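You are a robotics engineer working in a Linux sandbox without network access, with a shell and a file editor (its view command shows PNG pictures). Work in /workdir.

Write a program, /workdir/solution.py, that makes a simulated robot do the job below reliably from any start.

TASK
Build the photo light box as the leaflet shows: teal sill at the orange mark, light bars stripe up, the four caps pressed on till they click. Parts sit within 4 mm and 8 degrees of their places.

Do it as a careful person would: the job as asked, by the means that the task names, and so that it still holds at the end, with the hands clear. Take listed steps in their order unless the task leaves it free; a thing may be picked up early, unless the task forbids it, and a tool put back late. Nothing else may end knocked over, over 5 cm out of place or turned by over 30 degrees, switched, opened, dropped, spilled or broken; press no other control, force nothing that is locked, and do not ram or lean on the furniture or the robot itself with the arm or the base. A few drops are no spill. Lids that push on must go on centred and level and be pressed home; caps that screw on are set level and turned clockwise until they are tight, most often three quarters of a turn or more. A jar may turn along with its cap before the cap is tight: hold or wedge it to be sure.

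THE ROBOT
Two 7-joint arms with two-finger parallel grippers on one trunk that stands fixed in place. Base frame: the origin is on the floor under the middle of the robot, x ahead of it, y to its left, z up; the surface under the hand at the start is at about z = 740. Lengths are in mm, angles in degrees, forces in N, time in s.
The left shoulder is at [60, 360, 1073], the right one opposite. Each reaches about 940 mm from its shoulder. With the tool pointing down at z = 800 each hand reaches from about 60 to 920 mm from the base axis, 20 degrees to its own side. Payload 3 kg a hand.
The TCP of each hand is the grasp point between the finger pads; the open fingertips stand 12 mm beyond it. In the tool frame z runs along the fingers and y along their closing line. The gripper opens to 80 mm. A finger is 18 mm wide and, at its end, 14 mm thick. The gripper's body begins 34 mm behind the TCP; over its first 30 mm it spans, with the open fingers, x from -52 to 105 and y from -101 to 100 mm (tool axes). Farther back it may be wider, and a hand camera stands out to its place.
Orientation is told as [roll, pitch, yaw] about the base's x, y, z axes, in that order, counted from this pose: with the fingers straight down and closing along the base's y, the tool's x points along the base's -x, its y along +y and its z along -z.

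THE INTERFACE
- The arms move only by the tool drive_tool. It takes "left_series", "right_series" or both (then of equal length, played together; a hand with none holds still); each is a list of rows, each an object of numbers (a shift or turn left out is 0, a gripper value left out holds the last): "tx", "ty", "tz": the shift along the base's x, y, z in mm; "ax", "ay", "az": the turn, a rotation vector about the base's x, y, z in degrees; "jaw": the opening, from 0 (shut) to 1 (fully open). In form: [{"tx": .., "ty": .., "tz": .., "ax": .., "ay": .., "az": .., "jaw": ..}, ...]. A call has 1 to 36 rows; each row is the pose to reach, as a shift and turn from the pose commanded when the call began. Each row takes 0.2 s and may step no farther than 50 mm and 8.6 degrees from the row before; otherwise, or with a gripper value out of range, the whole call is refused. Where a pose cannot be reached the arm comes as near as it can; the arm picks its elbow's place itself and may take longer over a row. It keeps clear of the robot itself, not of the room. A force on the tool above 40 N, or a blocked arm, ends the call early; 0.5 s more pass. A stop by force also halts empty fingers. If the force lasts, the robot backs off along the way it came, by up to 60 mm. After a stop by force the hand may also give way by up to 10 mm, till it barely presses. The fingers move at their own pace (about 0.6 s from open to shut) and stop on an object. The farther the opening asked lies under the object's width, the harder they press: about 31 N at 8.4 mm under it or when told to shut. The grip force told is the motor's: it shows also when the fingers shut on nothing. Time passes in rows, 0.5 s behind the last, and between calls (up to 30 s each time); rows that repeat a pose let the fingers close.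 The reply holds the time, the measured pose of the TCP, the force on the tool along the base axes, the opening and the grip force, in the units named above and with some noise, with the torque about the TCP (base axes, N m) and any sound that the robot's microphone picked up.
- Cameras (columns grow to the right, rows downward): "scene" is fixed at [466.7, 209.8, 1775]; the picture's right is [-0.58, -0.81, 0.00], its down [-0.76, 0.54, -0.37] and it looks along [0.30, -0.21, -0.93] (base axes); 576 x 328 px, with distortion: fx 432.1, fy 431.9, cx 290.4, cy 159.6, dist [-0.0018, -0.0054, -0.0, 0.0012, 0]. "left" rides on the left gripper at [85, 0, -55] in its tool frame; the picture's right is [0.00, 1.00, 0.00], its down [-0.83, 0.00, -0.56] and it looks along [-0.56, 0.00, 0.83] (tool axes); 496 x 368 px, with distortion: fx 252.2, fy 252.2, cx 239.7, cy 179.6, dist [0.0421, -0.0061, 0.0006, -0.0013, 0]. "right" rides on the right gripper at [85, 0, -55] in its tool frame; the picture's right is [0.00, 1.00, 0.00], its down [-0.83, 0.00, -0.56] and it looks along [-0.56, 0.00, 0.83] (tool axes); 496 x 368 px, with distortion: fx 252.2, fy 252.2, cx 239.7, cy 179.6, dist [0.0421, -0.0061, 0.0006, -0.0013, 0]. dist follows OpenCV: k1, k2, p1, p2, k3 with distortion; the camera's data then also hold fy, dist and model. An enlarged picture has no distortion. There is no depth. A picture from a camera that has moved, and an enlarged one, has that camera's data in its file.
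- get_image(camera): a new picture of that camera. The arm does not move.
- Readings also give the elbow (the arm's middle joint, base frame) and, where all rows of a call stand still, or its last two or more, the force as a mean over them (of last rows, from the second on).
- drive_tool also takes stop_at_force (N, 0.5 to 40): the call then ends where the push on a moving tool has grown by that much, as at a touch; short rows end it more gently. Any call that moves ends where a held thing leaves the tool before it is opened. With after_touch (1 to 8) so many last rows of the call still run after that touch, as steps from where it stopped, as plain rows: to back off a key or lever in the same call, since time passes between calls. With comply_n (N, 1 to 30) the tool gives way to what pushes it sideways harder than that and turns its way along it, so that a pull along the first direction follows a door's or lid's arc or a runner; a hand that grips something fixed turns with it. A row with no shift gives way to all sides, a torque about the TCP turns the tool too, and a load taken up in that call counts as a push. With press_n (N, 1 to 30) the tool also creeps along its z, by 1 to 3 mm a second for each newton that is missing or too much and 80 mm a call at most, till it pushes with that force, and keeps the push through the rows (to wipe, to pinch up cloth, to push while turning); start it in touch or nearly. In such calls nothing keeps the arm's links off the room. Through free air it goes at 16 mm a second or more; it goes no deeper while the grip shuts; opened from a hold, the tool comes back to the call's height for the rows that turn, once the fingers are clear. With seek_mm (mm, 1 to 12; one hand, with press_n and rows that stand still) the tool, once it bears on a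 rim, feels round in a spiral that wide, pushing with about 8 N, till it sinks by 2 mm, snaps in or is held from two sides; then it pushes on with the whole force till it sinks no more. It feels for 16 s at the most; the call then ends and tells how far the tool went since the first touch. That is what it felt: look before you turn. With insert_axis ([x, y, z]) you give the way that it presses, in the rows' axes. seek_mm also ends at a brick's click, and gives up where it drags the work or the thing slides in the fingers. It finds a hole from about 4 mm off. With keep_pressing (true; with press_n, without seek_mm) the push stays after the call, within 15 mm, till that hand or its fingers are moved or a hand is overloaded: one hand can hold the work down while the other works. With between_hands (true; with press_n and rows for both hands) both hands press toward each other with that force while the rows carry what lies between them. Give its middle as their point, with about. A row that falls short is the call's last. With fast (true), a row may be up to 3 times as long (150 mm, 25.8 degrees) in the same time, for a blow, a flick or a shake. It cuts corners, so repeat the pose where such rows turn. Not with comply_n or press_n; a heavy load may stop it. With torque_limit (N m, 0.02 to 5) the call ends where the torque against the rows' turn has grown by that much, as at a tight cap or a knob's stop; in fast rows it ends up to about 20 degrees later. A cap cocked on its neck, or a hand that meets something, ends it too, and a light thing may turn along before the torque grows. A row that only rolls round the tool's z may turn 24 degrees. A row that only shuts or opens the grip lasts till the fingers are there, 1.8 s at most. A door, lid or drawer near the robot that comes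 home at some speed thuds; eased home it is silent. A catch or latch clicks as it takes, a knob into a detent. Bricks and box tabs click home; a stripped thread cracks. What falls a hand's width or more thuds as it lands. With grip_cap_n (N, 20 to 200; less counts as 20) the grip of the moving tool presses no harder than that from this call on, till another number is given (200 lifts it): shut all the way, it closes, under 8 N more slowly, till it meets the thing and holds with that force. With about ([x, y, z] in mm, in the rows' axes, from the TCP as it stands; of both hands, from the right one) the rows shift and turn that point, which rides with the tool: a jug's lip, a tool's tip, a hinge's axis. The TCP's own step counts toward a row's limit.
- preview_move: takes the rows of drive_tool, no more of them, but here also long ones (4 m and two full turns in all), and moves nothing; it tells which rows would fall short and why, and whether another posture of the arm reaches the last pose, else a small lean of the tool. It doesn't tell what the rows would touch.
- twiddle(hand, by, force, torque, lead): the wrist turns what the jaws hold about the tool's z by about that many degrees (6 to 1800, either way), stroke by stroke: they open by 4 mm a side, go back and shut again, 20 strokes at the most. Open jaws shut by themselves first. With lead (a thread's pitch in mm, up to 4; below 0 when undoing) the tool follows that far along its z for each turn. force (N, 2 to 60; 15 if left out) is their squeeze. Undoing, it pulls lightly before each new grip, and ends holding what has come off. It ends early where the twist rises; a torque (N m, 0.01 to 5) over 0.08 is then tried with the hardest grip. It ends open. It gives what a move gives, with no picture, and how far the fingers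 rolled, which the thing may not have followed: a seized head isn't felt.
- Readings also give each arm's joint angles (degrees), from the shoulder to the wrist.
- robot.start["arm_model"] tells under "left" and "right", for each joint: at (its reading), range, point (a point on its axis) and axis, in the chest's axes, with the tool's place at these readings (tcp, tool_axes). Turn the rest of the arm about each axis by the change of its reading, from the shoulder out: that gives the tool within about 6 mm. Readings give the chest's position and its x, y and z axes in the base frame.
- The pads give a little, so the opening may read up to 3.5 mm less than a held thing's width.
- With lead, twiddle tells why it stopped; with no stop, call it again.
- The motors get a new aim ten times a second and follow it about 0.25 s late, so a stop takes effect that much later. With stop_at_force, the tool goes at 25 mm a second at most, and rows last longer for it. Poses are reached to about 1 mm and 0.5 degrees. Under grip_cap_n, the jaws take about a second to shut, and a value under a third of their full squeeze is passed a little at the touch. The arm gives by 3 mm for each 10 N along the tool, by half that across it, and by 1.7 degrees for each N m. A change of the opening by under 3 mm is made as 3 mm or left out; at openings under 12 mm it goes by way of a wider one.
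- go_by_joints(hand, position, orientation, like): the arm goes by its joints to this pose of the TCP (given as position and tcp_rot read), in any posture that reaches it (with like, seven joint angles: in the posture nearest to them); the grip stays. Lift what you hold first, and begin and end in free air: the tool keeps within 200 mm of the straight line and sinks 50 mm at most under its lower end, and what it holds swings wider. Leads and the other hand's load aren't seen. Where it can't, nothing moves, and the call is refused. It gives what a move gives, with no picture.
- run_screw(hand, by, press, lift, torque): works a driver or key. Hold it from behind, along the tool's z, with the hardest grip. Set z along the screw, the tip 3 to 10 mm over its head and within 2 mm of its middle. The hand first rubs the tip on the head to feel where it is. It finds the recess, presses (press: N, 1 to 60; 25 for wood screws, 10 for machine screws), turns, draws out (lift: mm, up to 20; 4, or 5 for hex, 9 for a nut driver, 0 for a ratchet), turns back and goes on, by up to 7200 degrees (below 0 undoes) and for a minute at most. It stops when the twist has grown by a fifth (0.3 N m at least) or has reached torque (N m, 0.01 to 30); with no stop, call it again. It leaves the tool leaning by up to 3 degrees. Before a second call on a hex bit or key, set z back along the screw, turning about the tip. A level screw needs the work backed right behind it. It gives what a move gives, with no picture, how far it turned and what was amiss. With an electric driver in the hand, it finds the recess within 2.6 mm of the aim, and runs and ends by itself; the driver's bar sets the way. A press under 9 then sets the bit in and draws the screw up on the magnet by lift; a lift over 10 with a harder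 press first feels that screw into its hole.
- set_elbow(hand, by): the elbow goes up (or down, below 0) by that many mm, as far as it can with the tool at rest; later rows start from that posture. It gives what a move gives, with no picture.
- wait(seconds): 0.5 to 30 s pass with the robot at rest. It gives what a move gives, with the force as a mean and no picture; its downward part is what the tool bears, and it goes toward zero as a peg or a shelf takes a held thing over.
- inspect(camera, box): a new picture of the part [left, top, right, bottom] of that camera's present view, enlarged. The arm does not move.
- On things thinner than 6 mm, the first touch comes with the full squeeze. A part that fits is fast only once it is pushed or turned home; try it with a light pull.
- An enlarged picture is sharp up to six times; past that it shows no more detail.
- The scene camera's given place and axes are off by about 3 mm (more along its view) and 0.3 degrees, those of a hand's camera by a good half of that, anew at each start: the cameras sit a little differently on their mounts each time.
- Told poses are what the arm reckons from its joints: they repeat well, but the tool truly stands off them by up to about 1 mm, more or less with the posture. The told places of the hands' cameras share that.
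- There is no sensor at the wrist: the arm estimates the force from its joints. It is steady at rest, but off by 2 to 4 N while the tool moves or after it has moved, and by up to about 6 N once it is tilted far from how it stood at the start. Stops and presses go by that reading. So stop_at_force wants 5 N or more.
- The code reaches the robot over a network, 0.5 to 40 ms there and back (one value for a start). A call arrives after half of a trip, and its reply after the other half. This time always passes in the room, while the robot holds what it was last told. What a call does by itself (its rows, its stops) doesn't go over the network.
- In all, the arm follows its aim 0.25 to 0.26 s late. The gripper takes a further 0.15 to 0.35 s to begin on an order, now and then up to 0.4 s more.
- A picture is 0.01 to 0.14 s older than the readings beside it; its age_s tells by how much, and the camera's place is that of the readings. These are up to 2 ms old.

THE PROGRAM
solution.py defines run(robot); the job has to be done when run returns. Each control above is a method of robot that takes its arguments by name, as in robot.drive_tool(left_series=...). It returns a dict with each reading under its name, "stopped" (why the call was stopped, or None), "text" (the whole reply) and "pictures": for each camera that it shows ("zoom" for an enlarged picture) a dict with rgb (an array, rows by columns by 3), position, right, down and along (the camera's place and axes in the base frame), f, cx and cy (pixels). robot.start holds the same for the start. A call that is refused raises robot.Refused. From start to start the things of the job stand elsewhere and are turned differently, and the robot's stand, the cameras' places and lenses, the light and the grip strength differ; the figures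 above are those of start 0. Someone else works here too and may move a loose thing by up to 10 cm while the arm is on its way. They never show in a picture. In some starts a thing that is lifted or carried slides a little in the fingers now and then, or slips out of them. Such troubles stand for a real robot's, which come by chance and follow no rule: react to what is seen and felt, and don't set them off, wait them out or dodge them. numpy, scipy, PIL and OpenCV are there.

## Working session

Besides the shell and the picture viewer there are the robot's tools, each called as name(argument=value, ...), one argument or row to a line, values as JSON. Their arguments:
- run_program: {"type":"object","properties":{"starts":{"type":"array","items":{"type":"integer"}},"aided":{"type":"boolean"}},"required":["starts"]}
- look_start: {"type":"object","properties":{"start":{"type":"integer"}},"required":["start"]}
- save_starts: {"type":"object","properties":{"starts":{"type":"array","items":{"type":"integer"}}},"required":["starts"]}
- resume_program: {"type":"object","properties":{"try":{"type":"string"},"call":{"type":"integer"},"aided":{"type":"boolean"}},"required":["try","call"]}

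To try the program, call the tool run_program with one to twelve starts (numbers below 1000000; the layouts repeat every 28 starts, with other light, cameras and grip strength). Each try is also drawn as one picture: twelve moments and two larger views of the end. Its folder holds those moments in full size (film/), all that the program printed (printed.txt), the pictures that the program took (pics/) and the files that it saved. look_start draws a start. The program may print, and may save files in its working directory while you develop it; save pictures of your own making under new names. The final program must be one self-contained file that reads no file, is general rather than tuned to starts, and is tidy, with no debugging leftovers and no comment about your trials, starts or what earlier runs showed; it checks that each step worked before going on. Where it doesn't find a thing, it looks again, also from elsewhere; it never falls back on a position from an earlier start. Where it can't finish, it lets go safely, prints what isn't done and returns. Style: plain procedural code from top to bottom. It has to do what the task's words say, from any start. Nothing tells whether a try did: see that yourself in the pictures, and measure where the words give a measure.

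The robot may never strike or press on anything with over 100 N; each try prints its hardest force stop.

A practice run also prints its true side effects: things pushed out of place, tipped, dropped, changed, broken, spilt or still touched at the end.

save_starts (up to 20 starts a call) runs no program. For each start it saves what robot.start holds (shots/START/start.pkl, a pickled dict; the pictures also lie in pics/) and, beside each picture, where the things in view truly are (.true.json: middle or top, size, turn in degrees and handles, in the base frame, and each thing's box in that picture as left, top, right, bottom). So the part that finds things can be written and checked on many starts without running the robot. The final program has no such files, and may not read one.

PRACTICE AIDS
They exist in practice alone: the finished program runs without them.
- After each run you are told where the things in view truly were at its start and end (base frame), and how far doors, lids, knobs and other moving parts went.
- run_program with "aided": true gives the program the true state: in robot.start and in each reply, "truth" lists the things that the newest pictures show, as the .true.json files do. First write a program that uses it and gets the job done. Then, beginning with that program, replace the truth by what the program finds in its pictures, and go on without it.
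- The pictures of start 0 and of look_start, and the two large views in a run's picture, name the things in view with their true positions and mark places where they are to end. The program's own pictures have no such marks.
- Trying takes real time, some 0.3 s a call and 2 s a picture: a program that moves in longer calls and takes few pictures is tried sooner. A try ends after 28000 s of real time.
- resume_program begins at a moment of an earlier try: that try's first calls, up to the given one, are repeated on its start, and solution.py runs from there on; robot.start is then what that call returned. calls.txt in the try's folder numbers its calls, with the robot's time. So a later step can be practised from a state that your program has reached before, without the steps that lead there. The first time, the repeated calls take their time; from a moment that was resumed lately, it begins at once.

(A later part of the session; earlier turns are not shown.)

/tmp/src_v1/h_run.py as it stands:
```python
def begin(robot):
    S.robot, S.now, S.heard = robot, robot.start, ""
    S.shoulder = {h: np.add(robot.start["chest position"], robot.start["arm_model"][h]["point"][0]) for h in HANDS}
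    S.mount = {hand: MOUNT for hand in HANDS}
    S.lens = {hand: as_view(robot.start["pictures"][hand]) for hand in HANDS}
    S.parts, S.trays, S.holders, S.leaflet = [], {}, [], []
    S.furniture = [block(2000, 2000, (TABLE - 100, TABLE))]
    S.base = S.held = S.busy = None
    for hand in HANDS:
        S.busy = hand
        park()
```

```bash
cd /workdir && cat src/g_build.py src/h_run.py
```

```text
# ---------------------------------------------------------------- measuring a part from close by

def landmarks(part):
    """A few points on the part that a picture of it should show."""
    if part.kind == "post" and part.place is not None:
        return put(part.at, corners([block(9, 9, (SHOULDER - 15, SHOULDER)), block(4, 4, (POST_LENGTH,) * 2)]))
    return put(part.at, corners(KINDS[part.kind].solids))


def look(hand, part, margin=8):
    return picture(hand, [part], landmarks(part), margin)


def measure(part, views, spread, search):
    """The part's pose from pictures of it, and the share of its edges that agree."""
    pivot = pose((0 if part.kind in SLABS else KINDS[part.kind].grip_height) * UP)
    return fit(views, KINDS[part.kind].outline, part.at, spread, search, pivot)


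def near_tip(part):
    """The tip of the held part that is nearest to the hand's camera."""
    return max(KINDS[part.kind].tips, key=lambda tip: put(part.in_hand, tip)[0])


def upper_corner(part):
    return near_tip(part) + 2 * KINDS[part.kind].solids[0][1][2] * UP


def measure_in_hand(hand, slides=(2,), swings=(0,)):
    """Finds how the held part sits between the pads: as before, or slid down and swung by about these amounts."""
    part, kind = S.held, KINDS[S.held.kind]
    guesses = [raised(tool(hand) @ pose(PAD * UP, (0, swing, 0)) @ pose(-PAD * UP) @ part.in_hand, -slide)
               for slide in slides for swing in swings]
    views = [picture(hand, [part], np.vstack([corners(moved(T, kind.solids)) for T in guesses]), 9)]
    if part.kind in SLABS:
        views.append(picture(hand, [part], put(guesses[0], [near_tip(part), upper_corner(part)]), 8))
    elif part.kind == "post":
        views.append(picture(hand, [part], np.array(guesses)[:, :3, 3], 22))
    elif part.kind == "roof":
        views.append(picture(hand, [part], corners(moved(guesses[0], kind.solids[1:])), 9))
    T, pivot = views[0]["tool"], inv(part.in_hand) @ pose(PAD * UP)
    pivot = pose(pivot[:3, 3], (0, 0, yaw_of(pivot)))
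    spin = 1.5 if part.kind == "roof" else 0.3
    snug = (0.9, 0.3, 0.6, 0.4, 0.4, spin) if part.kind in SLABS else (0.3, 0.3, 0.3, 0.4, 0.4, spin)
    wide = (1, 0.4, 6, 0.4, 0.4 if part.kind in SLABS else 5, spin)
    at, support = fit(views, kind.outline, T @ part.in_hand, snug, snug, pivot)
    slid, better = max((fit(views, kind.outline, guess, wide, wide, pivot) for guess in guesses), key=lambda f: f[1])
    part.in_hand = inv(T) @ (slid if better > support + 0.1 else at)


def corner_seen(hand, slides=(0,)):
    """How well the upper corner of the held plate is seen where it would be after each of these slides."""
    corner = upper_corner(S.held)
    edge = fixed([line(corner - (0, 1.2, 0), corner + (0, 1.2, 0), 20)])
    poses = [raised(tool(hand) @ S.held.in_hand, -slide) for slide in slides]
    view = picture(hand, [S.held], np.array([put(T, corner) for T in poses]), 7)
    return np.array([fit([view], edge, T, (0.4, 0.3, 0.4, 0, 0, 0))[1] for T in poses])


def follow_slide(hand):
    """Finds how far the held plate has slid down. Its foot is hard to see over the box, so this goes by its top."""
    slides = np.arange(0, 18, 1.5)
    slide = slides[np.minimum(corner_seen(hand, slides), 0.6).argmax()]
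    S.held.in_hand = inv(tool(hand)) @ raised(tool(hand) @ S.held.in_hand, -slide)


def squared_up(in_hand, name):
    """How a part that stands so between the open pads will sit once they have shut on it."""
    pads = pose(PAD * UP)
    across = np.array([0.0, 1, 0]) @ in_hand[:3, :3]
    flat_side = unit(across * (1, 1, 0) if KINDS[name].turns == 24 or name == "roof" else across * (0, 1, 0))
    turn = np.degrees(np.cross(in_hand[:3, :3] @ flat_side, (0, 1, 0)))
    in_hand = pads @ pose(turn=turn) @ inv(pads) @ in_hand
    return pose((0, -put(in_hand, KINDS[name].grip_height * UP)[1], 0)) @ in_hand


# ---------------------------------------------------------------- taking a part and letting go of it

def close_in(hand, goal, out=UP):
    """Brings the open fingers round what they are to take."""
    follow(hand, [raised(goal, 45, out), raised(goal, 20, out)], 20)
    align(hand, raised(goal, 20, out), [PAD * UP], 0.6)
    return not shift(hand, goal[:3, 3] - tool(hand)[:3, 3], 4, stop_at_force=10)


def take(hand, part):
    """Shuts the fingers on the part between them and lifts it a little."""
    set_opening(hand, 0)
    part.in_hand = squared_up(inv(tool(hand)) @ part.at, part.kind)
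    S.held = part
    if opening(hand) > KINDS[part.kind].width + 6 or not holding(hand) or shift(hand, 30 * UP, 4, stop_at_force=25):
        let_go(hand)
        raise missing(part)
    measure_in_hand(hand)


def fetch(plan):
    """Looks at the part from close by, takes it and lifts it clear."""
    hand, part, name = plan.hand, plan.part, plan.part.kind
    part.at = part.at @ plan.pick_turn
    reach, out = grip_of(plan.way, plan.skew), way_out(part.at @ plan.way.pads)
    if S.busy == hand and twisted(hand):
        park()
    set_opening(hand, open_width(name))
    stand = raised(part.at @ reach, 60, out)
    travel(hand, viewpoint(hand, stand, landmarks(part), [part], part.at if name in SLABS else None))
    first = look(hand, part, 10)
    at, support = measure(part, [first], part.spread, part.spread)
    if support < 0.45:
        raise missing(part)
    part.at = at
    if not close_in(hand, at @ reach, out):
        raise missing(part)
    second, spread = look(hand, part), np.r_[1.5, 1.5, 1.5, part.spread[3:] / 6]
    if measure(part, [second], spread, spread)[1] < 0.3:
        raise missing(part)
    part.at = part.origin = measure(part, [first, second], spread, spread)[0]
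    take(hand, part)


def let_go(hand):
    part, S.held = S.held, None
    part.at = tool(hand) @ part.in_hand
    set_opening(hand, open_width(part.kind))


def lower(hand, depth, force):
    """Goes straight down by that much, slowly at both ends; tells whether something stopped it."""
    start = tool(hand)
    slow = np.arange(1, min(depth, 9), 1.0)
    end = np.arange(depth, max(depth - 7, slow.max(initial=0)), -1.0)[::-1]
    depths = np.r_[slow, np.arange(slow.max(initial=0) + 4, end.min(initial=depth), 4.0), end]
    return drive(hand, [raised(start, -d) for d in depths], stop_at_force=force)


def set_down(hand, at):
    """Sets the held part down at that pose, away from the box, and lets go of it."""
    part = S.held
    travel(hand, raised(at, 35) @ inv(part.in_hand))
    lower(hand, 38, 6)
    let_go(hand)
    part.origin, part.lost = at, True
    shift(hand, 70 * UP, 10)


def grip_afresh(plan):
    """Stands the held plate on a tray, lets it settle between the fingers and takes it squarely again."""
    hand, part, reach = plan.hand, plan.part, grip_of(plan.way)
    spot, cost = free_spot(hand, part, [reach], room=30)
    if not np.isfinite(cost):
        return
    travel(hand, raised(spot, 45) @ reach)
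    lower(hand, 46, 6)
    set_opening(hand, 11)
    part.at, S.held = spot, None
    align(hand, spot @ reach, [PAD * UP], 1)
    for _ in range(2):
        at, support = measure(part, [look(hand, part, 25)], (12, 2, 1, 2, 0.2, 1), (25, 3, 1, 2, 0, 1))
        if support > 0.45:
            part.at = at
            align(hand, spot @ pose(((inv(spot) @ at)[0, 3], 0, 0)) @ reach, [PAD * UP], 1)
    take(hand, part)


# ---------------------------------------------------------------- the base

def arms_at_roof():
    """For each hand, the boxes of its arm in all the ways in which it reaches the roof."""
    arms = []
    for hand in S.hands:
        tools = np.array([loose("roof")[0].at @ flat((0, 0, 0), yaw) @ grip_of(way)
                          for way in ways_to_hold(hand, "roof") for yaw in (0, 180)])
        arms.append(arm_boxes(hand, tools[np.isfinite(strain(hand, tools, (0,)))], PALM))
    return arms


def working_spot():
    """Where between the trays the hands reach the base well, and the finished box does not bar the way to the roof."""
    room = part_solids([S.base]) + [solid for name, tray in S.trays.items()
                                    for solid in moved(tray, [block(TRAYS[name]["x"], TRAYS[name]["y"], (-8, 20))])]
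    shifts = put(S.bench, [(x, y, 0) for x in range(-200, 151, 5) for y in range(-100, 101, 5)]) - S.bench[:3, 3]
    cost = 0.02 * norm(shifts) ** 2
    for name, weight in (("rail", 2), ("bar", 1)):
        away = S.base.at[:3, 3] + shifts - S.shoulder[nearest_hand(tray_middle(name))]
        cost += weight * np.maximum(norm(away[:, :2]) - 690, 0) ** 2
    arms, best = arms_at_roof(), None
    for by in shifts[np.argsort(cost)]:
        at, way = pose(by) @ S.base.at, np.array([[pose(t * by + 16 * UP) @ S.base.at] for t in (0.3, 0.6, 1)])
        along = put(inv(S.bench) @ at, corners([block(95, 95, 0)]))[:, 0]
        if not by.any() or (gaps(way, np.array([[95.0, 95, 16]]), room).min() > 12
                            and along.min() > S.front - 20 and along.max() < S.back + 15):
            best = at if best is None else best
            if any((gaps(*arm, moved(at, [block(88, 88, (0, 172))])) > 12).any() for arm in arms):
                return at
    return best


def measure_base(hand, turn=3):
    """Measures the base anew; gives its pose as this hand sees it from where it stands."""
    at, support = measure(S.base, [look(hand, S.base)], (2, 2, 1.5, 0.3, 0.3, 0.5), (6, 6, 2, 0, 0, turn))
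    if support < 0.4:
        raise missing(S.base)
    S.base.at = flat(at[:3, 3], yaw_of(at))
    return at


def draw_base_near():
    """Slides the bare base by its peg to where both hands can work on it."""
    way = (working_spot() - S.base.at)[:3, 3]
    if norm(way) < 15:
        return
    hand = nearest_hand(S.base.at[:3, 3])
    ways = ways_to_hold(hand, "base")
    facing = flat((0, 0, 0), heading(hand, S.base.at[:3, 3]) - yaw_of(S.base.at))
    tools = np.array([facing @ grip_of(way) for way in ways])
    cost = strain(hand, S.base.at @ tools, (0, 60)) + crowding(hand, S.base, S.base.at @ tools, (0,))
    if not np.isfinite(cost.min()):
        return
    reach = tools[(cost + [way.cost for way in ways]).argmin()]
    set_opening(hand, 26)
    travel(hand, raised(S.base.at @ reach, 90))
    measure_base(hand)
    if not close_in(hand, S.base.at @ reach):
        raise missing(S.base)
    set_opening(hand, 0)
    if opening(hand) < 5:
        raise missing(S.base)
    shift(hand, 3 * UP, 2)
    start = tool(hand)[:3, 3]
    for _ in range(4):
        if not shift(hand, start + way - tool(hand)[:3, 3], 2.5, stop_at_force=16):
            break
    S.base.at = pose((tool(hand)[:3, 3] - start) * (1, 1, 0)) @ S.base.at
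    set_opening(hand, 26)
    shift(hand, 120 * UP, 25)
    rest()
    measure_base(hand, turn=10)


# ---------------------------------------------------------------- putting a part in its place

NUDGES = [(0, 0, 0), (0, 0, 0), (0.8, 0.6, 0), (-0.8, -0.6, 0), (0.8, -0.6, 0), (-0.8, 0.6, 0)]


def measure_placed(hand, parts, near):
    """Measures parts of the box anew, from two sides."""
    points, views = np.vstack([landmarks(part) for part in parts]), []
    for shun in (False, True):
        travel(hand, viewpoint(hand, near, points, parts, shun=tool(hand) if shun else None))
        rest()
        views.append([look(hand, part) for part in parts])
    for part, both in zip(parts, zip(*views)):
        at, support = measure(part, both, (2, 2, 1.5, 0.5, 0.5, 1), (4, 4, 2, 0, 0, 1.5 * (part.kind in BEAMS)))
        if support < 0.3:
            raise missing(S.base)
        part.at = at


def measure_opening(hand):
    """Looks at the rails and bars between which the roof is to go."""
    over = drawn_in(hand, flat(S.base.at[:3, 3], heading(hand, S.base.at[:3, 3])) @ pose((-30, 0, 290)) @ DOWN)
    travel(hand, over)
    set_opening(hand, 80)
    measure_placed(hand, placed(*BEAMS), over)


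def find_place(hand, name, place, hover):
    """Looks at what the part is to meet and gives its place in the room."""
    if name == "roof":
        beams = placed(*BEAMS)
        errors = [inv(S.base.at @ beam.place) @ beam.at for beam in beams]
        off = sum(error[1, 3] * beam.at[:3, 1] for error, beam in zip(errors, beams)) / 2
        return pose(off * (1, 1, 0)) @ S.base.at @ flat((0, 0, 0), np.mean([yaw_of(e) for e in errors])) @ place
    if name in ("plinth", "post"):
        rim = put(S.base.at @ pose(place[:3, 3] * (1, 1, 0)), SOCKET_EDGES[:, :3] - (PITCH, PITCH, 0))
        rim = rim if name == "post" else put(S.base.at, all_round(SOCKET_EDGES)[::4, :3])
        travel(hand, viewpoint(hand, hover, rim, [S.base]))
        rest()
        base = measure_base(hand)
        if name == "plinth":
            return S.base.at @ place
        guess = base @ pose((place[0, 3] - PITCH, place[1, 3] - PITCH, 0))
        at, support = fit([picture(hand, [S.base], rim, 12)], fixed([SOCKET_EDGES]), guess, (1.5, 1.5, 0, 0, 0, 0),
                          (2, 2, 0, 0, 0, 0))
        mouth = put(at if support > 0.6 else guess, (PITCH, PITCH, DECK))
        return flat(mouth - SOCKET_DEPTH * UP, yaw_of(base @ place))
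    posts = [min(placed("post"), key=lambda post: norm(post.place[:2, 3] - tip[:2]))
             for tip in put(place, KINDS[name].tips)]
    measure_placed(hand, posts, hover)
    seen = np.array([put(post.at, SHOULDER * UP) for post in posts])
    meant = np.array([put(S.base.at @ post.place, SHOULDER * UP) for post in posts])
    a, b = meant - meant.mean(0), seen - seen.mean(0)
    turn = np.degrees(np.arctan2(np.cross(a, b)[:, 2].sum(), dot(a[:, :2], b[:, :2]).sum()))
    return flat(seen.mean(0), turn) @ pose(-meant.mean(0)) @ S.base.at @ place


def heights_over(hand, target):
    """How high the held part's tips still are over their places."""
    return put(inv(target) @ tool(hand) @ S.held.in_hand, KINDS[S.held.kind].tips)[:, 2]


def press_cap(hand, target):
    """Pushes on till the cap is heard to snap, or bears a firm push at its full depth."""
    before = S.now[hand + "_force"][2]
    for _ in range(14):
        if any("snap" in sound or "click" in sound for sound in S.heard):
            return True
        if S.now[hand + "_force"][2] - min(before, 0) > 28 or drive(hand, [raised(tool(hand), -1.5)] * 2):
            break
    return heights_over(hand, target).mean() < 0.3


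def insert(plan, target):
    """Lowers the held part from over its place into it; tells whether it went all the way."""
    hand, part, name = plan.hand, plan.part, plan.part.kind
    tips = put(part.in_hand, KINDS[name].tips)
    if name in SLABS:
        align(hand, raised(target, ENTRY[name] + 32) @ inv(part.in_hand), tips, 0.5)
        if lower(hand, 28, 7):
            return False
    align(hand, raised(target, ENTRY[name] + 4) @ inv(part.in_hand), tips, 0.3)
    if name in SLABS:
        before = corner_seen(hand)[0]
        lower(hand, 15, 8)
        if plan.tries < 4 and corner_seen(hand)[0] < before - 0.5:
            return False
    S.heard = []
    for force in (8, 13):
        lower(hand, heights_over(hand, target).mean() + (0 if plan.fall else 3) - plan.fall, force)
        if not plan.fall + 2.5 < heights_over(hand, target).mean() < ENTRY[name] - (1 if name == "cap" else 3):
            break
    if name == "cap":
        if heights_over(hand, target).mean() > 4.5:
            act("drive_tool", **{hand + "_series": [{}] * 2}, press_n=12, seek_mm=3, insert_axis=[0, 0, -1])
        return heights_over(hand, target).mean() < 4.5 and press_cap(hand, target)
    return heights_over(hand, target).mean() < plan.fall + (15 if name in SLABS + ("post",) else 3.5)


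def in_place(hand, part):
    """Whether a part that was let go is seen where it belongs, from here or from farther off."""
    for again in (False, True):
        if again:
            travel(hand, viewpoint(hand, raised(tool(hand), 30), landmarks(part), [part],
                                   part.at if part.kind in SLABS else None))
        rest()
        at, support = measure(part, [look(hand, part)], (2, 2, 2, 1, 1, 1), (2, 2, 4, 1, 1, 1))
        if support > 0.38 and norm(put(inv(part.at) @ at, KINDS[part.kind].tips) - KINDS[part.kind].tips).max() < 4 + 3 * again:
            return True
    return False


def seat(plan):
    hand, part, name = plan.hand, plan.part, plan.part.kind
    hover = raised(S.base.at @ plan.place, hover_height(name)) @ inv(part.in_hand)
    target = find_place(hand, name, plan.place, hover)
    aim = target @ pose(NUDGES[plan.tries % len(NUDGES)])
    aside = 0.3 * (S.base.at - aim)[:3, 3] * (1, 1, 0) * (name == "post")
    travel(hand, pose(aside) @ raised(aim, hover_height(name)) @ inv(part.in_hand))
    if name in SLABS:
        follow_slide(hand)
    else:
        measure_in_hand(hand, (5, 14) if name == "post" else (2,), (0, -8, 8) if plan.tries else (0,))
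    plan.tries += 1
    if not insert(plan, aim):
        shift(hand, (hover_height(name) - heights_over(hand, target).mean()) * UP, 8)
        if name in SLABS:
            grip_afresh(plan)
        raise Trouble(f"the {name} did not go in")
    let_go(hand)
    part.at, part.place = target, plan.place
    shift(hand, 70 * UP, 15)
    if not in_place(hand, part):
        part.place = None
        raise missing(part)


# ---------------------------------------------------------------- the job

def begin(robot):
    S.robot, S.now, S.heard, S.attempt = robot, robot.start, [], 0
    S.shoulder = {h: np.add(robot.start["chest position"], robot.start["arm_model"][h]["point"][0]) for h in HANDS}
    S.hands, S.mount = HANDS, {hand: MOUNT for hand in HANDS}
    S.lens = {hand: as_view(robot.start["pictures"][hand]) for hand in HANDS}
    S.parts, S.trays, S.holders, S.leaflet = [], {}, [], []
    S.furniture = [block(2000, 2000, (TABLE - 100, TABLE))]
    S.base = S.held = S.busy = S.plan = None


def park_both():
    park()
    for hand in HANDS:
        S.busy = hand
        park()


def back_off():
    """After a mishap: notes a part that is gone from the fingers, and lifts the hand clear."""
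    hand = S.busy
    if hand is None:
        return
    act("wait", seconds=1.5)
    if S.held and not holding(hand):
        S.held.lost = True
        let_go(hand)
    elif not S.held and opening(hand) < 15:
        set_opening(hand, 26)
    if tool(hand)[2, 3] < TABLE + 280:
        shift(hand, (40 if S.held else 90) * UP, 8, stop_at_force=25)


def persist(step, *arguments):
    """Does a step; after a mishap it backs off, looks for the base if that has moved, and tries again."""
    for S.attempt in range(8):
        try:
            if S.attempt:
                back_off()
            if S.base and S.base.lost:
                find_base_again()
            return step(*arguments)
        except Trouble as trouble:
            print(f"Trying again: {trouble}.")
            last = trouble
    raise last


def install(name, place):
    """Fills one place with a part of that kind."""
    for _ in range(5):
        if not S.held:
            for part in loose(name):
                if part.lost:
                    find_again(part)
            if name == "plinth":
                draw_base_near()
            S.plan = choose(loose(name), place)
            if name == "roof":
                measure_opening(S.plan.hand)
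            fetch(S.plan)
        if S.plan.place is not None:
            return seat(S.plan)
        set_down(S.plan.hand, S.plan.spot)
    raise Trouble(f"the {name} does not stay upright")


def retire():
    """Puts back what is still in the hand and takes the hands out of the way."""
    if S.held:
        set_down(S.busy, S.held.origin)
    park()


def run(robot):
    begin(robot)
    try:
        persist(park_both)
        persist(survey)
        for hand in S.hands:
            persist(calibrate, hand)
        for name in TRAYS:
            persist(take_stock, name)
        for name, places in STEPS:
            for place in sorted(places, key=lambda place: -norm((S.base.at @ place)[:2, 3])):
                persist(install, name, place)
        print("The light box is built.")
    except Trouble as trouble:
        left = [name for name, places in STEPS if len(placed(name)) < len(places)]
        print(f"Stopped, as {trouble}. Not yet in place: {', '.join(left)}.")
    try:
        persist(retire)
    except Trouble as trouble:
        print(f"The hands could not be taken out of the way: {trouble}.")
```

```bash
cd /workdir && cat dev/hooks.py dev/force.py dev/x7.py dev/x8.py dev/x9.py dev/sub.py dev/sum.sh dev/callpics.py; ls runs | tail -50 | tr '\n' ' '
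```

```text
# ======== dev hooks
import pickle, time, sys, os, traceback
np.set_printoptions(precision=2, suppress=True, linewidth=200)
DEV=SimpleNamespace(n=0, calls=0, save=1, truth=[])
_fit=fit
NAME=dict(base='light box base',plinth='show plinth',post='grooved post',backdrop='backdrop panel',diffuser='diffuser panel',sill='front sill',rail='side rail',bar='light bar',cap='corner cap',roof='diffuser roof')
CZ=dict(base=22,plinth=11,post=79.5,backdrop=52.5,diffuser=52.5,sill=14,rail=4,bar=5,cap=7,roof=13)
_print=print
def log(*a,**k):
    with open('log.txt','a') as f: _print(*a,file=f,**k)
def print(*a,**k):
    log('PRINT',*a); _print(DEV.calls,*[str(x)[:130] for x in a],**k)
def slim(v): return dict({k:x for k,x in v.items() if isinstance(k,str)},image=v['image'].astype(np.uint8))
def state(): return {k:v for k,v in vars(S).items() if k not in('robot','now','lens')}
def draw_fit(views,outline,T):
    ims=[]
    for v in views:
        im=np.clip(v['image'],0,255).astype(np.uint8).copy()
        p=edge_points(v,outline,T)
        if len(p['pixels']):
            o,cl=nearest_edges(p,0.4); ok=cl*np.exp(-0.5*(o/(1.8*max(0.5,0.12*p['scale'])))**2)>0.4
            for u,k in zip(p['pixels'],ok): cv2.circle(im,(int(round(u[0]*16)),int(round(u[1]*16))),14,(0,255,0) if k else (255,0,255),-1,cv2.LINE_AA,4)
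        ims.append(im)
    return np.hstack([i[:min(len(j) for j in ims)] for i in ims])[...,::-1]
def fit(views, outline, guess, spread, search=None, pivot=np.eye(4)):
    T,s=_fit(views,outline,guess,spread,search,pivot)
    fr=sys._getframe(1); fr=fr.f_back if fr.f_code.co_name.startswith('<') else fr
    who=fr.f_code.co_name
    if who=='best_fit' or (who=='corner_seen' and s<0.3 and len(fr.f_locals['slides'])>1): return T,s
    DEV.n+=1; c=inv(guess@pivot)@T@pivot
    log(f'  fit{DEV.n} {who} sup {s:.2f} at {T[:3,3]} d {c[:3,3]} {turn_of(c)}')
    if DEV.save:
        cv2.imwrite(f'fit{DEV.n:03d}.jpg',draw_fit(views,outline,T))
        pickle.dump(dict(views=[slim(v) for v in views],guess=guess,spread=spread,search=search,who=who,T=T,held=S.held,piv=pivot,kind=[k for k in KINDS if KINDS[k].outline is outline]),open(f'fit{DEV.n:03d}.pkl','wb')) if DEV.save==2 else None
    return T,s
_act=act
def act(name, **a):
    DEV.calls+=1; r=_act(name,**a)
    if 'left_position' in r and name not in('inspect','get_image'):
        open('joints.txt','a').write(f"{DEV.calls} {name} "+' '.join(f"{r[h+'_position']} {r[h+'_tcp_rot']} {r[h+'_joint angles']} {r[h+'_force']} {r[h+'_grip_width']}" for h in HANDS if h==S.busy)+'\n')
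    if r.get('stopped'): log('  STOP',DEV.calls,r['stopped'].split('; the commanded')[0])
    if 'truth' in r and name in('inspect','get_image'):
        tr=r['truth']; tr=tr['things'] if isinstance(tr,dict) else tr; DEV.truth+=tr
        open('truth.txt','a').write(f"{DEV.calls} fit{DEV.n+1} t{r.get('time')} held {S.held.kind if S.held else None}: "+'; '.join(f"{t['name']} {t['centre']} {t['yaw']} {t['tilt']}" for t in tr)+'\n')
    for l in r['text'].split('\n'):
        if any(w in l for w in('sound','click','thud','short','heard')): log('  TEXT',DEV.calls,l)
    return r
def checkpoint(tag):
    d=state(); d['lens']={h:dict(slim(v),image=np.zeros(v['image'].shape,np.uint8)) for h,v in S.lens.items()}
    pickle.dump(d,open(f'state_{DEV.calls}.pkl','wb')); log('== checkpoint',tag,'call',DEV.calls,'t',S.now['time'])
def restore(robot,path):
    vars(S).update(pickle.load(open(path,'rb'))); S.robot=robot; S.now=robot.start
    DEV.calls=int(path.split('_')[-1][:-4])
    if 'left_position' not in S.now: rest()
_fetch=fetch
def fetch(plan):
    log('PLAN' if plan.place is not None else 'SHIFT',plan.part.kind,plan.hand,round(plan.cost,1),plan.way.lean,plan.way.pads[:3,3],plan.skew,getattr(plan,'fall',0)); _fetch(plan)
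_lower=lower
def lower(hand,depth,force):
    r=_lower(hand,depth,force)
    if getattr(DEV,'aim',None) is not None and S.held: log('   lowered',put(inv(DEV.aim)@tool(hand)@S.held.in_hand,KINDS[S.held.kind].tips).ravel(),S.now[hand+'_force'])
    return r
_insert=insert
def insert(plan,aim):
    DEV.aim=aim
    try:
        ok=_insert(plan,aim)
        if not ok: picture(plan.hand,[],put(tool(plan.hand)@plan.part.in_hand,KINDS[plan.part.kind].tips),25); log('   MISS',DEV.calls)
        return ok
    finally: DEV.aim=None
_install=install
def install(name,place):
    _install(name,place); checkpoint(name)
_looks_at=looks_at
def looks_at(*a):
    r=_looks_at(*a); DEV.looks.append((a,[[slim(v) for v in vs] for vs in r])); return r
_find_again=find_again
def find_again(part):
    DEV.looks=[]; DEV.truth=[]; before=pickle.dumps((state(),part)); c=DEV.calls; t=time.time(); checkpoint('lost '+part.kind)
    try: _find_again(part); m=put(part.at,CZ[part.kind]*UP); tr=min([u for u in DEV.truth if u['name']==NAME[part.kind]],key=lambda u:norm(u['centre']-m),default=None); log('FOUND',part.kind,m,'tilt',round(tilt_of(part.at)),f'{time.time()-t:.0f}s',tr and ('err',m-tr['centre'],tr['tilt'])); checkpoint('found '+part.kind)
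    finally: pickle.dump(dict(before=before,looks=DEV.looks,truth=DEV.truth,found=None if part.lost else part.at),open(f'lost_{c}_{part.kind}.pkl','wb'))
job=_run=run
def run(robot):
    try: job(robot)
    except Exception as e:
        log(traceback.format_exc()); _print('CRASH',repr(e))
        act('get_image',camera='scene')
        for h in HANDS: act('get_image',camera=h)
DEV.arm=None; DEV.rng=None
_act2=act
def act(name,**a):
    key=S.busy and S.busy+'_series'
    if DEV.arm is not None and name=='drive_tool' and S.held and list(a)==[key] and len(a[key])>3 and 'tx' in a[key][0]:
        rows=a[key]; k=DEV.arm
        if k>=len(rows): DEV.arm-=len(rows); return _act2(name,**a)
        DEV.arm=None; rows=rows[:k+2]
        for r in rows[max(k-3,0):]: r['jaw']=min(1,(KINDS[S.held.kind].width+6)/80)
        _act2(name,**{key:rows}); log('FORCED DROP',S.held.kind,k,DEV.calls)
        return _act2(name,**{key:[dict(jaw=0)]*2})
    return _act2(name,**a)
_fetch2=fetch
def fetch(plan):
    _fetch2(plan)
    if DEV.rng is None: DEV.rng=np.random.default_rng(int(abs(S.base.at[0,3]*1000))%100000+DEV.seed)
    p=plan.part
    if plan.place is not None and not hasattr(p,'dropped') and DEV.rng.random()<DEV.odds.get(p.kind,0):
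        p.dropped=True; DEV.arm=int(DEV.rng.integers(2,16))
_seat2=seat
def seat(plan):
    try: _seat2(plan)
    finally: DEV.arm=None
DEV.save=2
DEV.save=1
def job(robot):
    restore(robot,'/workdir/runs/017_start7/state_528.pkl')
    global NUDGES
    NUDGES=[(1.6,1.2,0)]+NUDGES
    for name,places in STEPS[-2:]:
        for place in sorted(places,key=lambda place:-norm((S.base.at@place)[:2,3]))[len(placed(name)):]:
            persist(install,name,place)
        NUDGES=NUDGES[1:]
    park()
DEV.save=1; DEV.seed=0; DEV.odds=dict(plinth=0.6,post=0.6,rail=0.6,bar=0.6,cap=0.8,roof=0.6)
def job(robot):
    begin(robot); persist(park_both); persist(survey)
    for hand in S.hands: persist(calibrate,hand)
    for name in TRAYS: persist(take_stock,name)
    for name,places in STEPS:
        for place in sorted(places,key=lambda place:-norm((S.base.at@place)[:2,3])):
            try: persist(install,name,place)
            except Trouble as t:
                print('GAVE UP',name,t)
                if name in('post','rail','bar') or S.held: return
    park(); print('END')
_persist=persist
def persist(step,*arguments):
    for S.attempt in range(4):
        try:
            if S.attempt: back_off()
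            if S.base and S.base.lost: find_base_again()
            return step(*arguments)
        except Trouble as trouble:
            log('PRINT again',trouble); last=trouble
    raise last
def sub(path, old, new):
    s=open(path).read(); assert s.count(old)==1,(path,old,s.count(old)); open(path,'w').write(s.replace(old,new))
def cut(path, start, end, new):
    s=open(path).read(); a=s.index(start); b=s.index(end,a) if end else len(s); open(path,'w').write(s[:a]+new+s[b:])
#!/bin/bash
for d in /workdir/runs/$1_*; do echo "== $(basename $d)"; grep -E "PRINT|MISS|FOUND|FORCED|SHIFT|SCOOP|FLIP|Traceback|Error|passed its limit" $d/log.txt | sed -e 's/PRINT //' -e 's/Trying again: //' -e 's/array//g' | grep -v "slipped out" | cut -c1-130 | uniq -c | sed 's/^ *1 //'; done
exec(open('/workdir/dev/pics.py').read())
ims=[]
for a in sys.argv[2:]:
    r,c=a.split(':'); P=call_pics('/workdir/runs/'+r); c=max(k for k in P if k<=int(c))
    im=cv2.imread(P[c][:-4]+'png'); im=cv2.resize(im,(496,368)); cv2.putText(im,f'{r} {c}',(4,14),0,0.5,(255,0,255),1); ims.append(im)
n=int(sys.argv[1]); ims+=[ims[0]*0]*(-len(ims)%n)
cv2.imwrite('/tmp/m.png',np.vstack([np.hstack(ims[i:i+n]) for i in range(0,len(ims),n)]))
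013_start9 014_start0 014_start1 014_start10 014_start11 014_start12 014_start13 014_start14 014_start15 014_start16 014_start4 014_start6 014_start8 016_start0 016_start1 016_start10 016_start12 016_start2 016_start3 016_start4 016_start6 016_start8 016_start9 017_start16 017_start17 017_start18 017_start4 017_start5 017_start6 017_start7 017_start9 018_start5 019_start5 020_start7 021_start0 021_start1 021_start10 021_start2 021_start3 021_start5 021_start6 021_start8 022_start29 022_start32 022_start33 022_start35 022_start38 022_start44 022_start46 022_start6 
```

```bash
cd /workdir && cat dev/drops.py | head -40; bash dev/sum.sh 022; ls runs/022_start32 | grep -v "^fit\|^state" | head -30
```

```text
import sys,glob,pickle
exec(open('/workdir/dev/errs.py').read().split('def truths')[0])
def truth_of(d):
    k=d['kind']; c=[]
    for t in d['truth']:
        if t['name']==NAME[k] and all(norm(np.subtract(t['centre'],o['centre']))>3 for o in c): c.append(t)
    others=[put(p.at,CZ[k]*UP) for p in d['S']['parts'] if p.kind==k]
    c=[t for t in c if all(norm(t['centre']-o)>9 for o in others)]
    return sorted(c,key=lambda t:norm((t['centre']-put(d['lost'],CZ[k]*UP))[:2]))
if __name__=='__main__':
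  rows=[]
  for f in sorted(glob.glob(f'/workdir/runs/{sys.argv[1]}_*/drop_*.pkl')):
    d=pickle.load(open(f,'rb')); k=d['kind']; c=truth_of(d); l=put(d['lost'],CZ[k]*UP); o=put(d['origin'],CZ[k]*UP)
    rows.append((k,f"{f.split('/')[-2][4:]:8} {f.split('_')[-2]:2} row{d['row']:2} lost-origin {(l-o).round().astype(int)} "+(f"rest-origin {(c[0]['centre']-o).round().astype(int)} tilt {c[0]['tilt']} z {c[0]['foot_top_z']}" if c else 'NOT SEEN')))
  for k,r in sorted(rows): print(f'{k:8}',r)
== 022_start29
   MISS 358
the sill did not go in.
The light box is built.
== 022_start32
   MISS 348
the sill did not go in.
   MISS 390
the sill did not go in.
FOUND sill [773.9  215.48 753.39] tilt 25 29s ('err', ([-4.1 ,  0.48, -3.61]), 52)
the sill is not where it was.
FOUND sill [779.22 215.48 757.96] tilt 52 30s ('err', ([1.22, 1.48, 0.96]), 53)
no hand can bring the sill to its place.
FOUND sill [779.1  215.49 758.12] tilt 52 32s ('err', ([1.1 , 1.49, 1.12]), 53)
no hand can bring the sill to its place.
FOUND sill [779.34 215.48 757.85] tilt 52 23s ('err', ([1.34, 1.48, 0.85]), 53)
no hand can bring the sill to its place.
FOUND sill [779.17 215.31 758.16] tilt 52 19s ('err', ([1.17, 1.31, 1.16]), 53)
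no hand can bring the sill to its place.
Stopped, as no hand can bring the sill to its place. Not yet in place: sill, rail, bar, cap, roof.
== 022_start33
   MISS 334
the sill did not go in.
   MISS 372
the sill did not go in.
   MISS 408
the sill did not go in.
the cap is not where it was.
FOUND cap [726.71 183.04 756.14] tilt 0 72s ('err', ([-0.29,  0.04,  1.14]), 0)
   MISS 774
the roof did not go in.
   MISS 791
the roof did not go in.
The light box is built.
== 022_start35
the plinth is not where it was.
FOUND plinth [634.8  110.01 757.03] tilt 180 38s ('err', ([-1.2 ,  0.01, -1.97]), 0)
SHIFT plinth left 42.6 180 [0. 0. 8.] 0 0
FOUND plinth [683.32 124.57 757.64] tilt 180 41s ('err', ([-0.68,  0.57, -1.36]), 0)
SHIFT plinth right 6.1 -135 [-8.49  0.    2.51] 0 0
FOUND plinth [681.99 112.71 775.79] tilt 90 102s ('err', ([-0.01,  1.71,  0.79]), 90)
SHIFT plinth left 5.3 -45 [-2.12  0.   13.12] 0 0
FOUND plinth [677.67 102.22 757.57] tilt 180 60s ('err', ([-1.33,  1.22, -1.43]), 0)
SHIFT plinth left 6.5 -135 [-8.49  0.    2.51] 0 0
FOUND plinth [602.89 107.67 774.58] tilt 90 89s ('err', ([-1.11,  0.67, -0.42]), 90)
SHIFT plinth left 33.5 -90 [-3.  0. 11.] 0 0
the plinth does not stay upright.
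FOUND plinth [601.59  87.75 774.58] tilt 90 70s ('err', ([-1.41,  0.75, -0.42]), 90)
SHIFT plinth left 8.0 -45 [-6.36  0.   17.36] 0 0
FOUND plinth [655.23 104.21 757.57] tilt 180 46s ('err', ([-0.77,  1.21, -1.43]), 0)
SHIFT plinth left 6.7 -135 [-8.49  0.    2.51] 0 0
the plinth is not where it was.
FOUND plinth [655.27 104.15 757.37] tilt 180 35s ('err', ([-0.73,  1.15, -1.63]), 0)
SHIFT plinth left 6.7 -135 [-8.49  0.    2.51] 0 0
the plinth is not where it was.
FOUND plinth [655.71 103.87 758.06] tilt 180 34s ('err', ([-0.29,  0.87, -0.94]), 0)
SHIFT plinth left 6.3 -135 [-6.36  0.    4.64] 0 0
the plinth is not where it was.
FOUND plinth [683.71  96.84 757.36] tilt 180 34s ('err', ([-0.29,  0.84, -1.64]), 0)
SHIFT plinth left 7.6 -135 [-6.36  0.    4.64] 0 0
FOUND plinth [603.7  110.37 774.21] tilt 90 34s ('err', ([-1.3 ,  0.37, -0.79]), 90)
SHIFT plinth left 33.8 -90 [-3.  0. 11.] 0 0
FOUND plinth [591.17  88.75 774.43] tilt 90 36s ('err', ([-0.83,  0.75, -0.57]), 90)
SHIFT plinth left 7.9 -45 [-6.36  0.   17.36] 0 0
FOUND plinth [655.9  104.32 757.49] tilt 180 32s ('err', ([-1.1 ,  1.32, -1.51]), 0)
SHIFT plinth left 6.6 -135 [-8.49  0.    2.51] 0 0
the plinth is not where it was.
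FOUND plinth [656.13 103.87 757.84] tilt 180 34s ('err', ([-0.87,  0.87, -1.16]), 0)
SHIFT plinth left 6.5 -135 [-6.36  0.    4.64] 0 0
the plinth is not where it was.
FOUND plinth [655.96 104.17 757.68] tilt 180 33s ('err', ([-1.04,  1.17, -1.32]), 0)
SHIFT plinth left 6.5 -135 [-8.49  0.    2.51] 0 0
the left arm fell short.
Stopped, as the left arm fell short. Not yet in place: plinth, post, backdrop, diffuser, sill, rail, bar, cap, roof.
== 022_start38
   MISS 364
FOUND sill [764.21 320.52 758.82] tilt 41 45s ('err', ([ 0.21,  1.52, -0.18]), 41)
no hand can bring the sill to its place.
FOUND sill [764.08 320.58 758.66] tilt 41 52s ('err', ([ 0.08,  1.58, -0.34]), 41)
no hand can bring the sill to its place.
FOUND sill [764.13 320.61 758.82] tilt 41 57s ('err', ([ 0.13,  1.61, -0.18]), 41)
no hand can bring the sill to its place.
FOUND sill [763.98 320.44 758.28] tilt 41 45s ('err', ([-0.02,  1.44, -0.72]), 41)
no hand can bring the sill to its place.
FOUND sill [764.16 320.48 758.48] tilt 41 43s ('err', ([ 0.16,  1.48, -0.52]), 41)
no hand can bring the sill to its place.
FOUND sill [764.27 320.51 758.3 ] tilt 41 36s ('err', ([ 0.27,  1.51, -0.7 ]), 41)
no hand can bring the sill to its place.
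FOUND sill [764.02 320.59 758.75] tilt 41 33s ('err', ([ 0.02,  1.59, -0.25]), 41)
no hand can bring the sill to its place.
Stopped, as no hand can bring the sill to its place. Not yet in place: sill, rail, bar, cap, roof.
== 022_start44
FOUND rail [657.31 197.26 756.99] tilt 23 45s ('err', ([ 0.31,  0.26, -0.01]), 24)
no hand can bring the rail to its place.
FOUND rail [657.18 197.28 757.06] tilt 23 39s ('err', ([0.18, 0.28, 0.06]), 24)
no hand can bring the rail to its place.
FOUND rail [657.15 197.45 757.28] tilt 23 48s ('err', ([0.15, 0.45, 0.28]), 24)
no hand can bring the rail to its place.
FOUND rail [657.21 197.23 757.36] tilt 23 36s ('err', ([0.21, 0.23, 0.36]), 24)
no hand can bring the rail to its place.
FOUND rail [657.19 197.19 757.25] tilt 23 42s ('err', ([0.19, 0.19, 0.25]), 24)
no hand can bring the rail to its place.
FOUND rail [657.23 197.29 757.31] tilt 23 27s ('err', ([0.23, 0.29, 0.31]), 24)
no hand can bring the rail to its place.
FOUND rail [657.38 197.37 757.35] tilt 23 31s ('err', ([0.38, 0.37, 0.35]), 24)
no hand can bring the rail to its place.
Stopped, as no hand can bring the rail to its place. Not yet in place: rail, bar, cap, roof.
== 022_start46
   MISS 206
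the post did not go in.
   MISS 367
the sill did not go in.
   MISS 407
the sill did not go in.
   MISS 438
the sill did not go in.
The light box is built.
== 022_start6
   MISS 181
the post did not go in.
   MISS 379
the sill did not go in.
FOUND cap [ 737.38 -403.36  756.88] tilt 90 66s ('err', ([ -54.62, -206.36,    1.88]), 0)
SHIFT cap right 8.5 -45 [-8.49  0.   15.49] 0 0
FOUND cap [ 734.64 -384.67  754.9 ] tilt 0 48s ('err', ([ -57.36, -187.67,   -0.1 ]), 0)
The light box is built.
calls.txt
film
film.png
joints.txt
log.txt
lost_408_sill.pkl
lost_443_sill.pkl
lost_472_sill.pkl
lost_500_sill.pkl
lost_528_sill.pkl
pics
printed.txt
solution.py
truth.txt
```

View /workdir/start0/pics/000_scene.png

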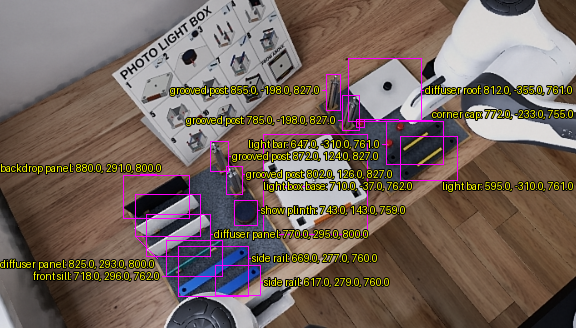

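```bash
cd /workdir && for d in runs/0{09,10,11,12,13,14,17,22}_*; do [ -f $d/log.txt ] || continue; echo "$(basename $d): n=$(grep -c '^PLAN' $d/log.txt) $(grep -E 'slipped|not where' $d/log.txt | sed -e 's/.*the \([a-z]*\) slipped.*/SLIP-\1/' -e 's/.*the \([a-z]*\) is not where.*/gone-\1/' | head -6 | tr '\n' ' ')"; done; python3 dev/drops.py 016 | cut -c1-140
```

```text
013_start0: n=7 
013_start1: n=0 gone-base gone-base 
013_start2: n=16 
013_start3: n=18 
013_start4: n=3 gone-post 
013_start5: n=5 
013_start6: n=6 
013_start9: n=16 
014_start0: n=18 
014_start1: n=18 
014_start10: n=1 
014_start11: n=14 
014_start12: n=18 
014_start13: n=18 
014_start14: n=7 
014_start15: n=18 
014_start16: n=5 
014_start4: n=18 
014_start6: n=4 
014_start8: n=8 
017_start16: n=1 SLIP-plinth 
017_start17: n=18 
017_start18: n=18 
017_start4: n=18 
017_start5: n=12 SLIP-bar 
017_start6: n=18 gone-base 
017_start7: n=18 
017_start9: n=17 gone-cap 
022_start29: n=18 
022_start32: n=10 SLIP-sill gone-sill 
022_start33: n=19 gone-cap 
022_start35: n=1 gone-plinth gone-plinth gone-plinth gone-plinth gone-plinth gone-plinth 
022_start38: n=9 SLIP-sill 
022_start44: n=11 SLIP-rail 
022_start46: n=18 
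022_start6: n=19 SLIP-cap 
backdrop start1   0  row 5 lost-origin [  1   0 196] rest-origin [ 41  -6 -46] tilt 74 z [739.0, 770.0]
backdrop start4   0  row 2 lost-origin [ -8   2 140] rest-origin [-27   2   0] tilt 39 z [759.0, 842.0]
backdrop start6   0  row 3 lost-origin [  9  -1 164] rest-origin [  4  -2 -37] tilt 90 z [762.0, 765.0]
bar      start0   4  row 8 lost-origin [ -1 234 142] rest-origin [ -1 183  11] tilt 13 z [748.0, 796.0]
bar      start1   3  row 3 lost-origin [  0   0 159] rest-origin [1 0 0] tilt 0 z [756.0, 766.0]
bar      start12  4  row 1 lost-origin [  0   0 116] rest-origin [0 0 0] tilt 0 z [756.0, 766.0]
bar      start2   6  row 3 lost-origin [ -1  -1 159] rest-origin [ 0  1 -1] tilt 0 z [756.0, 766.0]
bar      start3   4  row 1 lost-origin [  0  -1 115] rest-origin [ 0 -1  0] tilt 0 z [756.0, 766.0]
bar      start4   3  row 5 lost-origin [29 66 62] rest-origin [19 44  4] tilt 14 z [747.0, 783.0]
bar      start6   3  row11 lost-origin [ 48 113 174] rest-origin [ 8 75 -2] tilt 175 z [746.0, 772.0]
bar      start8   5  row12 lost-origin [ 37 145 175] rest-origin [25 94 -8] tilt 0 z [748.0, 758.0]
bar      start9   6  row 1 lost-origin [  0  -1 115] rest-origin [ 1 -1  0] tilt 0 z [756.0, 766.0]
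cap      start0   2  row 3 lost-origin [  0   0 166] NOT SEEN
cap      start0   3  row 3 lost-origin [  0  -1 165] NOT SEEN
cap      start12  2  row12 lost-origin [-110  280  176] NOT SEEN
cap      start12  3  row 4 lost-origin [  0   0 183] NOT SEEN
cap      start2   4  row 9 lost-origin [  1  70 182] NOT SEEN
cap      start2   5  row12 lost-origin [  0 153 182] NOT SEEN
cap      start3   2  row 4 lost-origin [-69 114 106] NOT SEEN
cap      start3   3  row 8 lost-origin [  3  51 182] NOT SEEN
cap      start4   1  row 5 lost-origin [-64 140 120] NOT SEEN
cap      start4   2  row 5 lost-origin [-64 153 107] NOT SEEN
cap      start6   1  row 7 lost-origin [-80 200 112] NOT SEEN
cap      start6   2  row11 lost-origin [ 10 119 181] NOT SEEN
cap      start8   3  row 7 lost-origin [-98 165 154] NOT SEEN
cap      start8   4  row12 lost-origin [ 17 164 182] NOT SEEN
cap      start9   4  row12 lost-origin [ 15 159 182] NOT SEEN
cap      start9   5  row 2 lost-origin [  0   0 146] rest-origin [ 2 -1  0] tilt 0 z [748.0, 762.0]
diffuser start0   1  row 2 lost-origin [-25 -84  59] rest-origin [-63 -58 -25] tilt 101 z [759.0, 792.0]
diffuser start12  1  row 5 lost-origin [ -7 -15 166] rest-origin [-3  1  0] tilt 7 z [748.0, 852.0]
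diffuser start3   1  row 3 lost-origin [-46 -98  85] rest-origin [-60 -55 -25] tilt 102 z [762.0, 790.0]
diffuser start8   2  row10 lost-origin [-35 -51 195] rest-origin [-55 -17 -35] tilt 78 z [749.0, 782.0]
plinth   start1   6  row10 lost-origin [ -61 -169   61] rest-origin [ -59 -169   24] tilt 0 z [772.0, 794.0]
plinth   start12  7  row 8 lost-origin [   2 -169   92] rest-origin [  -3 -105    9] tilt 90 z [729.0, 805.0]
plinth   start2   9  row11 lost-origin [ -79 -196   92] rest-origin [ -67 -170   30] tilt 14 z [769.0, 809.0]
plinth   start3   7  row12 lost-origin [ -84 -158   60] rest-origin [ -84 -159   24] tilt 0 z [772.0, 794.0]
plinth   start4   6  row12 lost-origin [  84 -169   64] rest-origin [  85 -169   27] tilt 0 z [772.0, 794.0]
plinth   start6   6  row11 lost-origin [ -47 -154   62] rest-origin [ -48 -155   30] tilt 11 z [772.0, 804.0]
plinth   start8   8  row 1 lost-origin [  1 -17  60] rest-origin [ 0 -1  0] tilt 0 z [748.0, 770.0]
plinth   start9   9  row 0 lost-origin [-3  0 30] rest-origin [-3 -1  0] tilt 13 z [738.0, 775.0]
post     start0   10 row10 lost-origin [-147  152   78] rest-origin [-110  108   23] tilt 0 z [772.0, 931.0]
post     start0   8  row 6 lost-origin [-50 -82  49] rest-origin [-49 -81  -3] tilt 0 z [746.0, 905.0]
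post     start0   9  row 2 lost-origin [-8 14 79] rest-origin [ 2  0 -1] tilt 0 z [748.0, 907.0]
post     start1   7  row 1 lost-origin [-14  33  49] rest-origin [ 1 -1 -1] tilt 0 z [748.0, 907.0]
post     start1   8  row 0 lost-origin [ 0  0 30] rest-origin [ 1  0 -1] tilt 0 z [748.0, 907.0]
post     start1   9  row 6 lost-origin [-63  69  79] rest-origin [-45  50  -9] tilt 0 z [740.0, 899.0]
post     start12  10 row 4 lost-origin [-37 -92  50] rest-origin [-16 -40  -8] tilt 0 z [740.0, 899.0]
post     start12  8  row 7 lost-origin [-169   75   48] rest-origin [-126   55   -9] tilt 0 z [740.0, 899.0]
post     start12  9  row 2 lost-origin [-43  39  49] rest-origin [-34 110 -79] tilt 90 z [740.0, 758.0]
post     start2   10 row 0 lost-origin [ 0  0 30] rest-origin [ 1 -1 -2] tilt 0 z [748.0, 907.0]
post     start3   10 row 6 lost-origin [ -64 -142   49] rest-origin [ -46 -101   -9] tilt 0 z [740.0, 899.0]
post     start3   8  row 2 lost-origin [-44  29  48] rest-origin [-107   14  -71] tilt 90 z [748.0, 766.0]
post     start3   9  row 9 lost-origin [-215  102   49] rest-origin [-173   81   -9] tilt 0 z [740.0, 899.0]
post     start4   7  row 1 lost-origin [ 0  0 79] rest-origin [ 0 -1 -1] tilt 0 z [748.0, 907.0]
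post     start4   8  row10 lost-origin [-110  232   49] rest-origin [-95 203  -9] tilt 0 z [740.0, 899.0]
post     start4   9  row 8 lost-origin [-56 -65  49] rest-origin [ -26 -124   -8] tilt 0 z [740.0, 899.0]
post     start6   7  row 5 lost-origin [-40 -76  49] rest-origin [ 36 -50 -60] tilt 103 z [741.0, 796.0]
post     start6   8  row 7 lost-origin [-70  97  79] rest-origin [-42  56  -9] tilt 0 z [740.0, 899.0]
post     start6   9  row12 lost-origin [-144  116   48] rest-origin [-144  116   -3] tilt 0 z [746.0, 905.0]
post     start8   11 row 9 lost-origin [-205  -69   48] rest-origin [-180  -61   23] tilt 0 z [772.0, 931.0]
post     start8   9  row 0 lost-origin [-1  0 30] rest-origin [-1  0  0] tilt 0 z [748.0, 907.0]
post     start9   10 row11 lost-origin [-156  185   79] rest-origin [-122  147   24] tilt 0 z [772.0, 931.0]
post     start9   11 row12 lost-origin [-189  168   79] rest-origin [-191  148   24] tilt 0 z [772.0, 931.0]
post     start9   12 row10 lost-origin [ -91 -226   49] rest-origin [-114 -187   24] tilt 0 z [772.0, 931.0]
rail     start1   4  row 8 lost-origin [  36 -165  135] rest-origin [  30 -142   -8] tilt 0 z [748.0, 756.0]
rail     start12  5  row 7 lost-origin [  4 -33 175] rest-origin [0 0 1] tilt 0 z [756.0, 764.0]
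rail     start2   7  row 3 lost-origin [  0  -1 159] rest-origin [ 0 -2  0] tilt 0 z [756.0, 764.0]
rail     start4   4  row 8 lost-origin [  6 -33 175] rest-origin [  3 -21   0] tilt 0 z [756.0, 764.0]
rail     start6   4  row10 lost-origin [  34 -283  141] rest-origin [  30 -235   16] tilt 0 z [772.0, 780.0]
rail     start8   6  row 6 lost-origin [  2 -17 175] rest-origin [0 1 0] tilt 0 z [756.0, 764.0]
rail     start9   7  row 2 lost-origin [  9 -87  64] rest-origin [  6 -50   0] tilt 5 z [748.0, 772.0]
roof     start0   6  row 3 lost-origin [  0   0 168] rest-origin [ 2 -1  0] tilt 0 z [748.0, 774.0]
roof     start1   5  row 7 lost-origin [ -7  15 202] rest-origin [1 1 0] tilt 0 z [748.0, 774.0]
roof     start12  6  row 9 lost-origin [-23  47 203] rest-origin [-14  31   4] tilt 4 z [747.0, 783.0]
roof     start2   8  row 6 lost-origin [ -1   0 203] rest-origin [-1  0  0] tilt 0 z [748.0, 774.0]
roof     start3   6  row 0 lost-origin [-1  0 30] rest-origin [0 0 0] tilt 0 z [748.0, 774.0]
roof     start4   5  row 7 lost-origin [ -7  15 203] rest-origin [0 2 0] tilt 0 z [748.0, 774.0]
roof     start6   5  row 9 lost-origin [-21  45 203] rest-origin [-12  29   0] tilt 0 z [748.0, 774.0]
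roof     start8   7  row 0 lost-origin [-1  0 30] rest-origin [0 0 0] tilt 0 z [748.0, 774.0]
roof     start9   8  row 7 lost-origin [ -6  13 207] rest-origin [ 3 -3  0] tilt 4 z [738.0, 776.0]
sill     start2   3  row 8 lost-origin [-28 -70 165] rest-origin [ -8 -39  -4] tilt 39 z [747.0, 771.0]
sill     start9   3  row 0 lost-origin [ 0  0 30] rest-origin [ 0 -1  0] tilt 3 z [748.0, 776.0]
```

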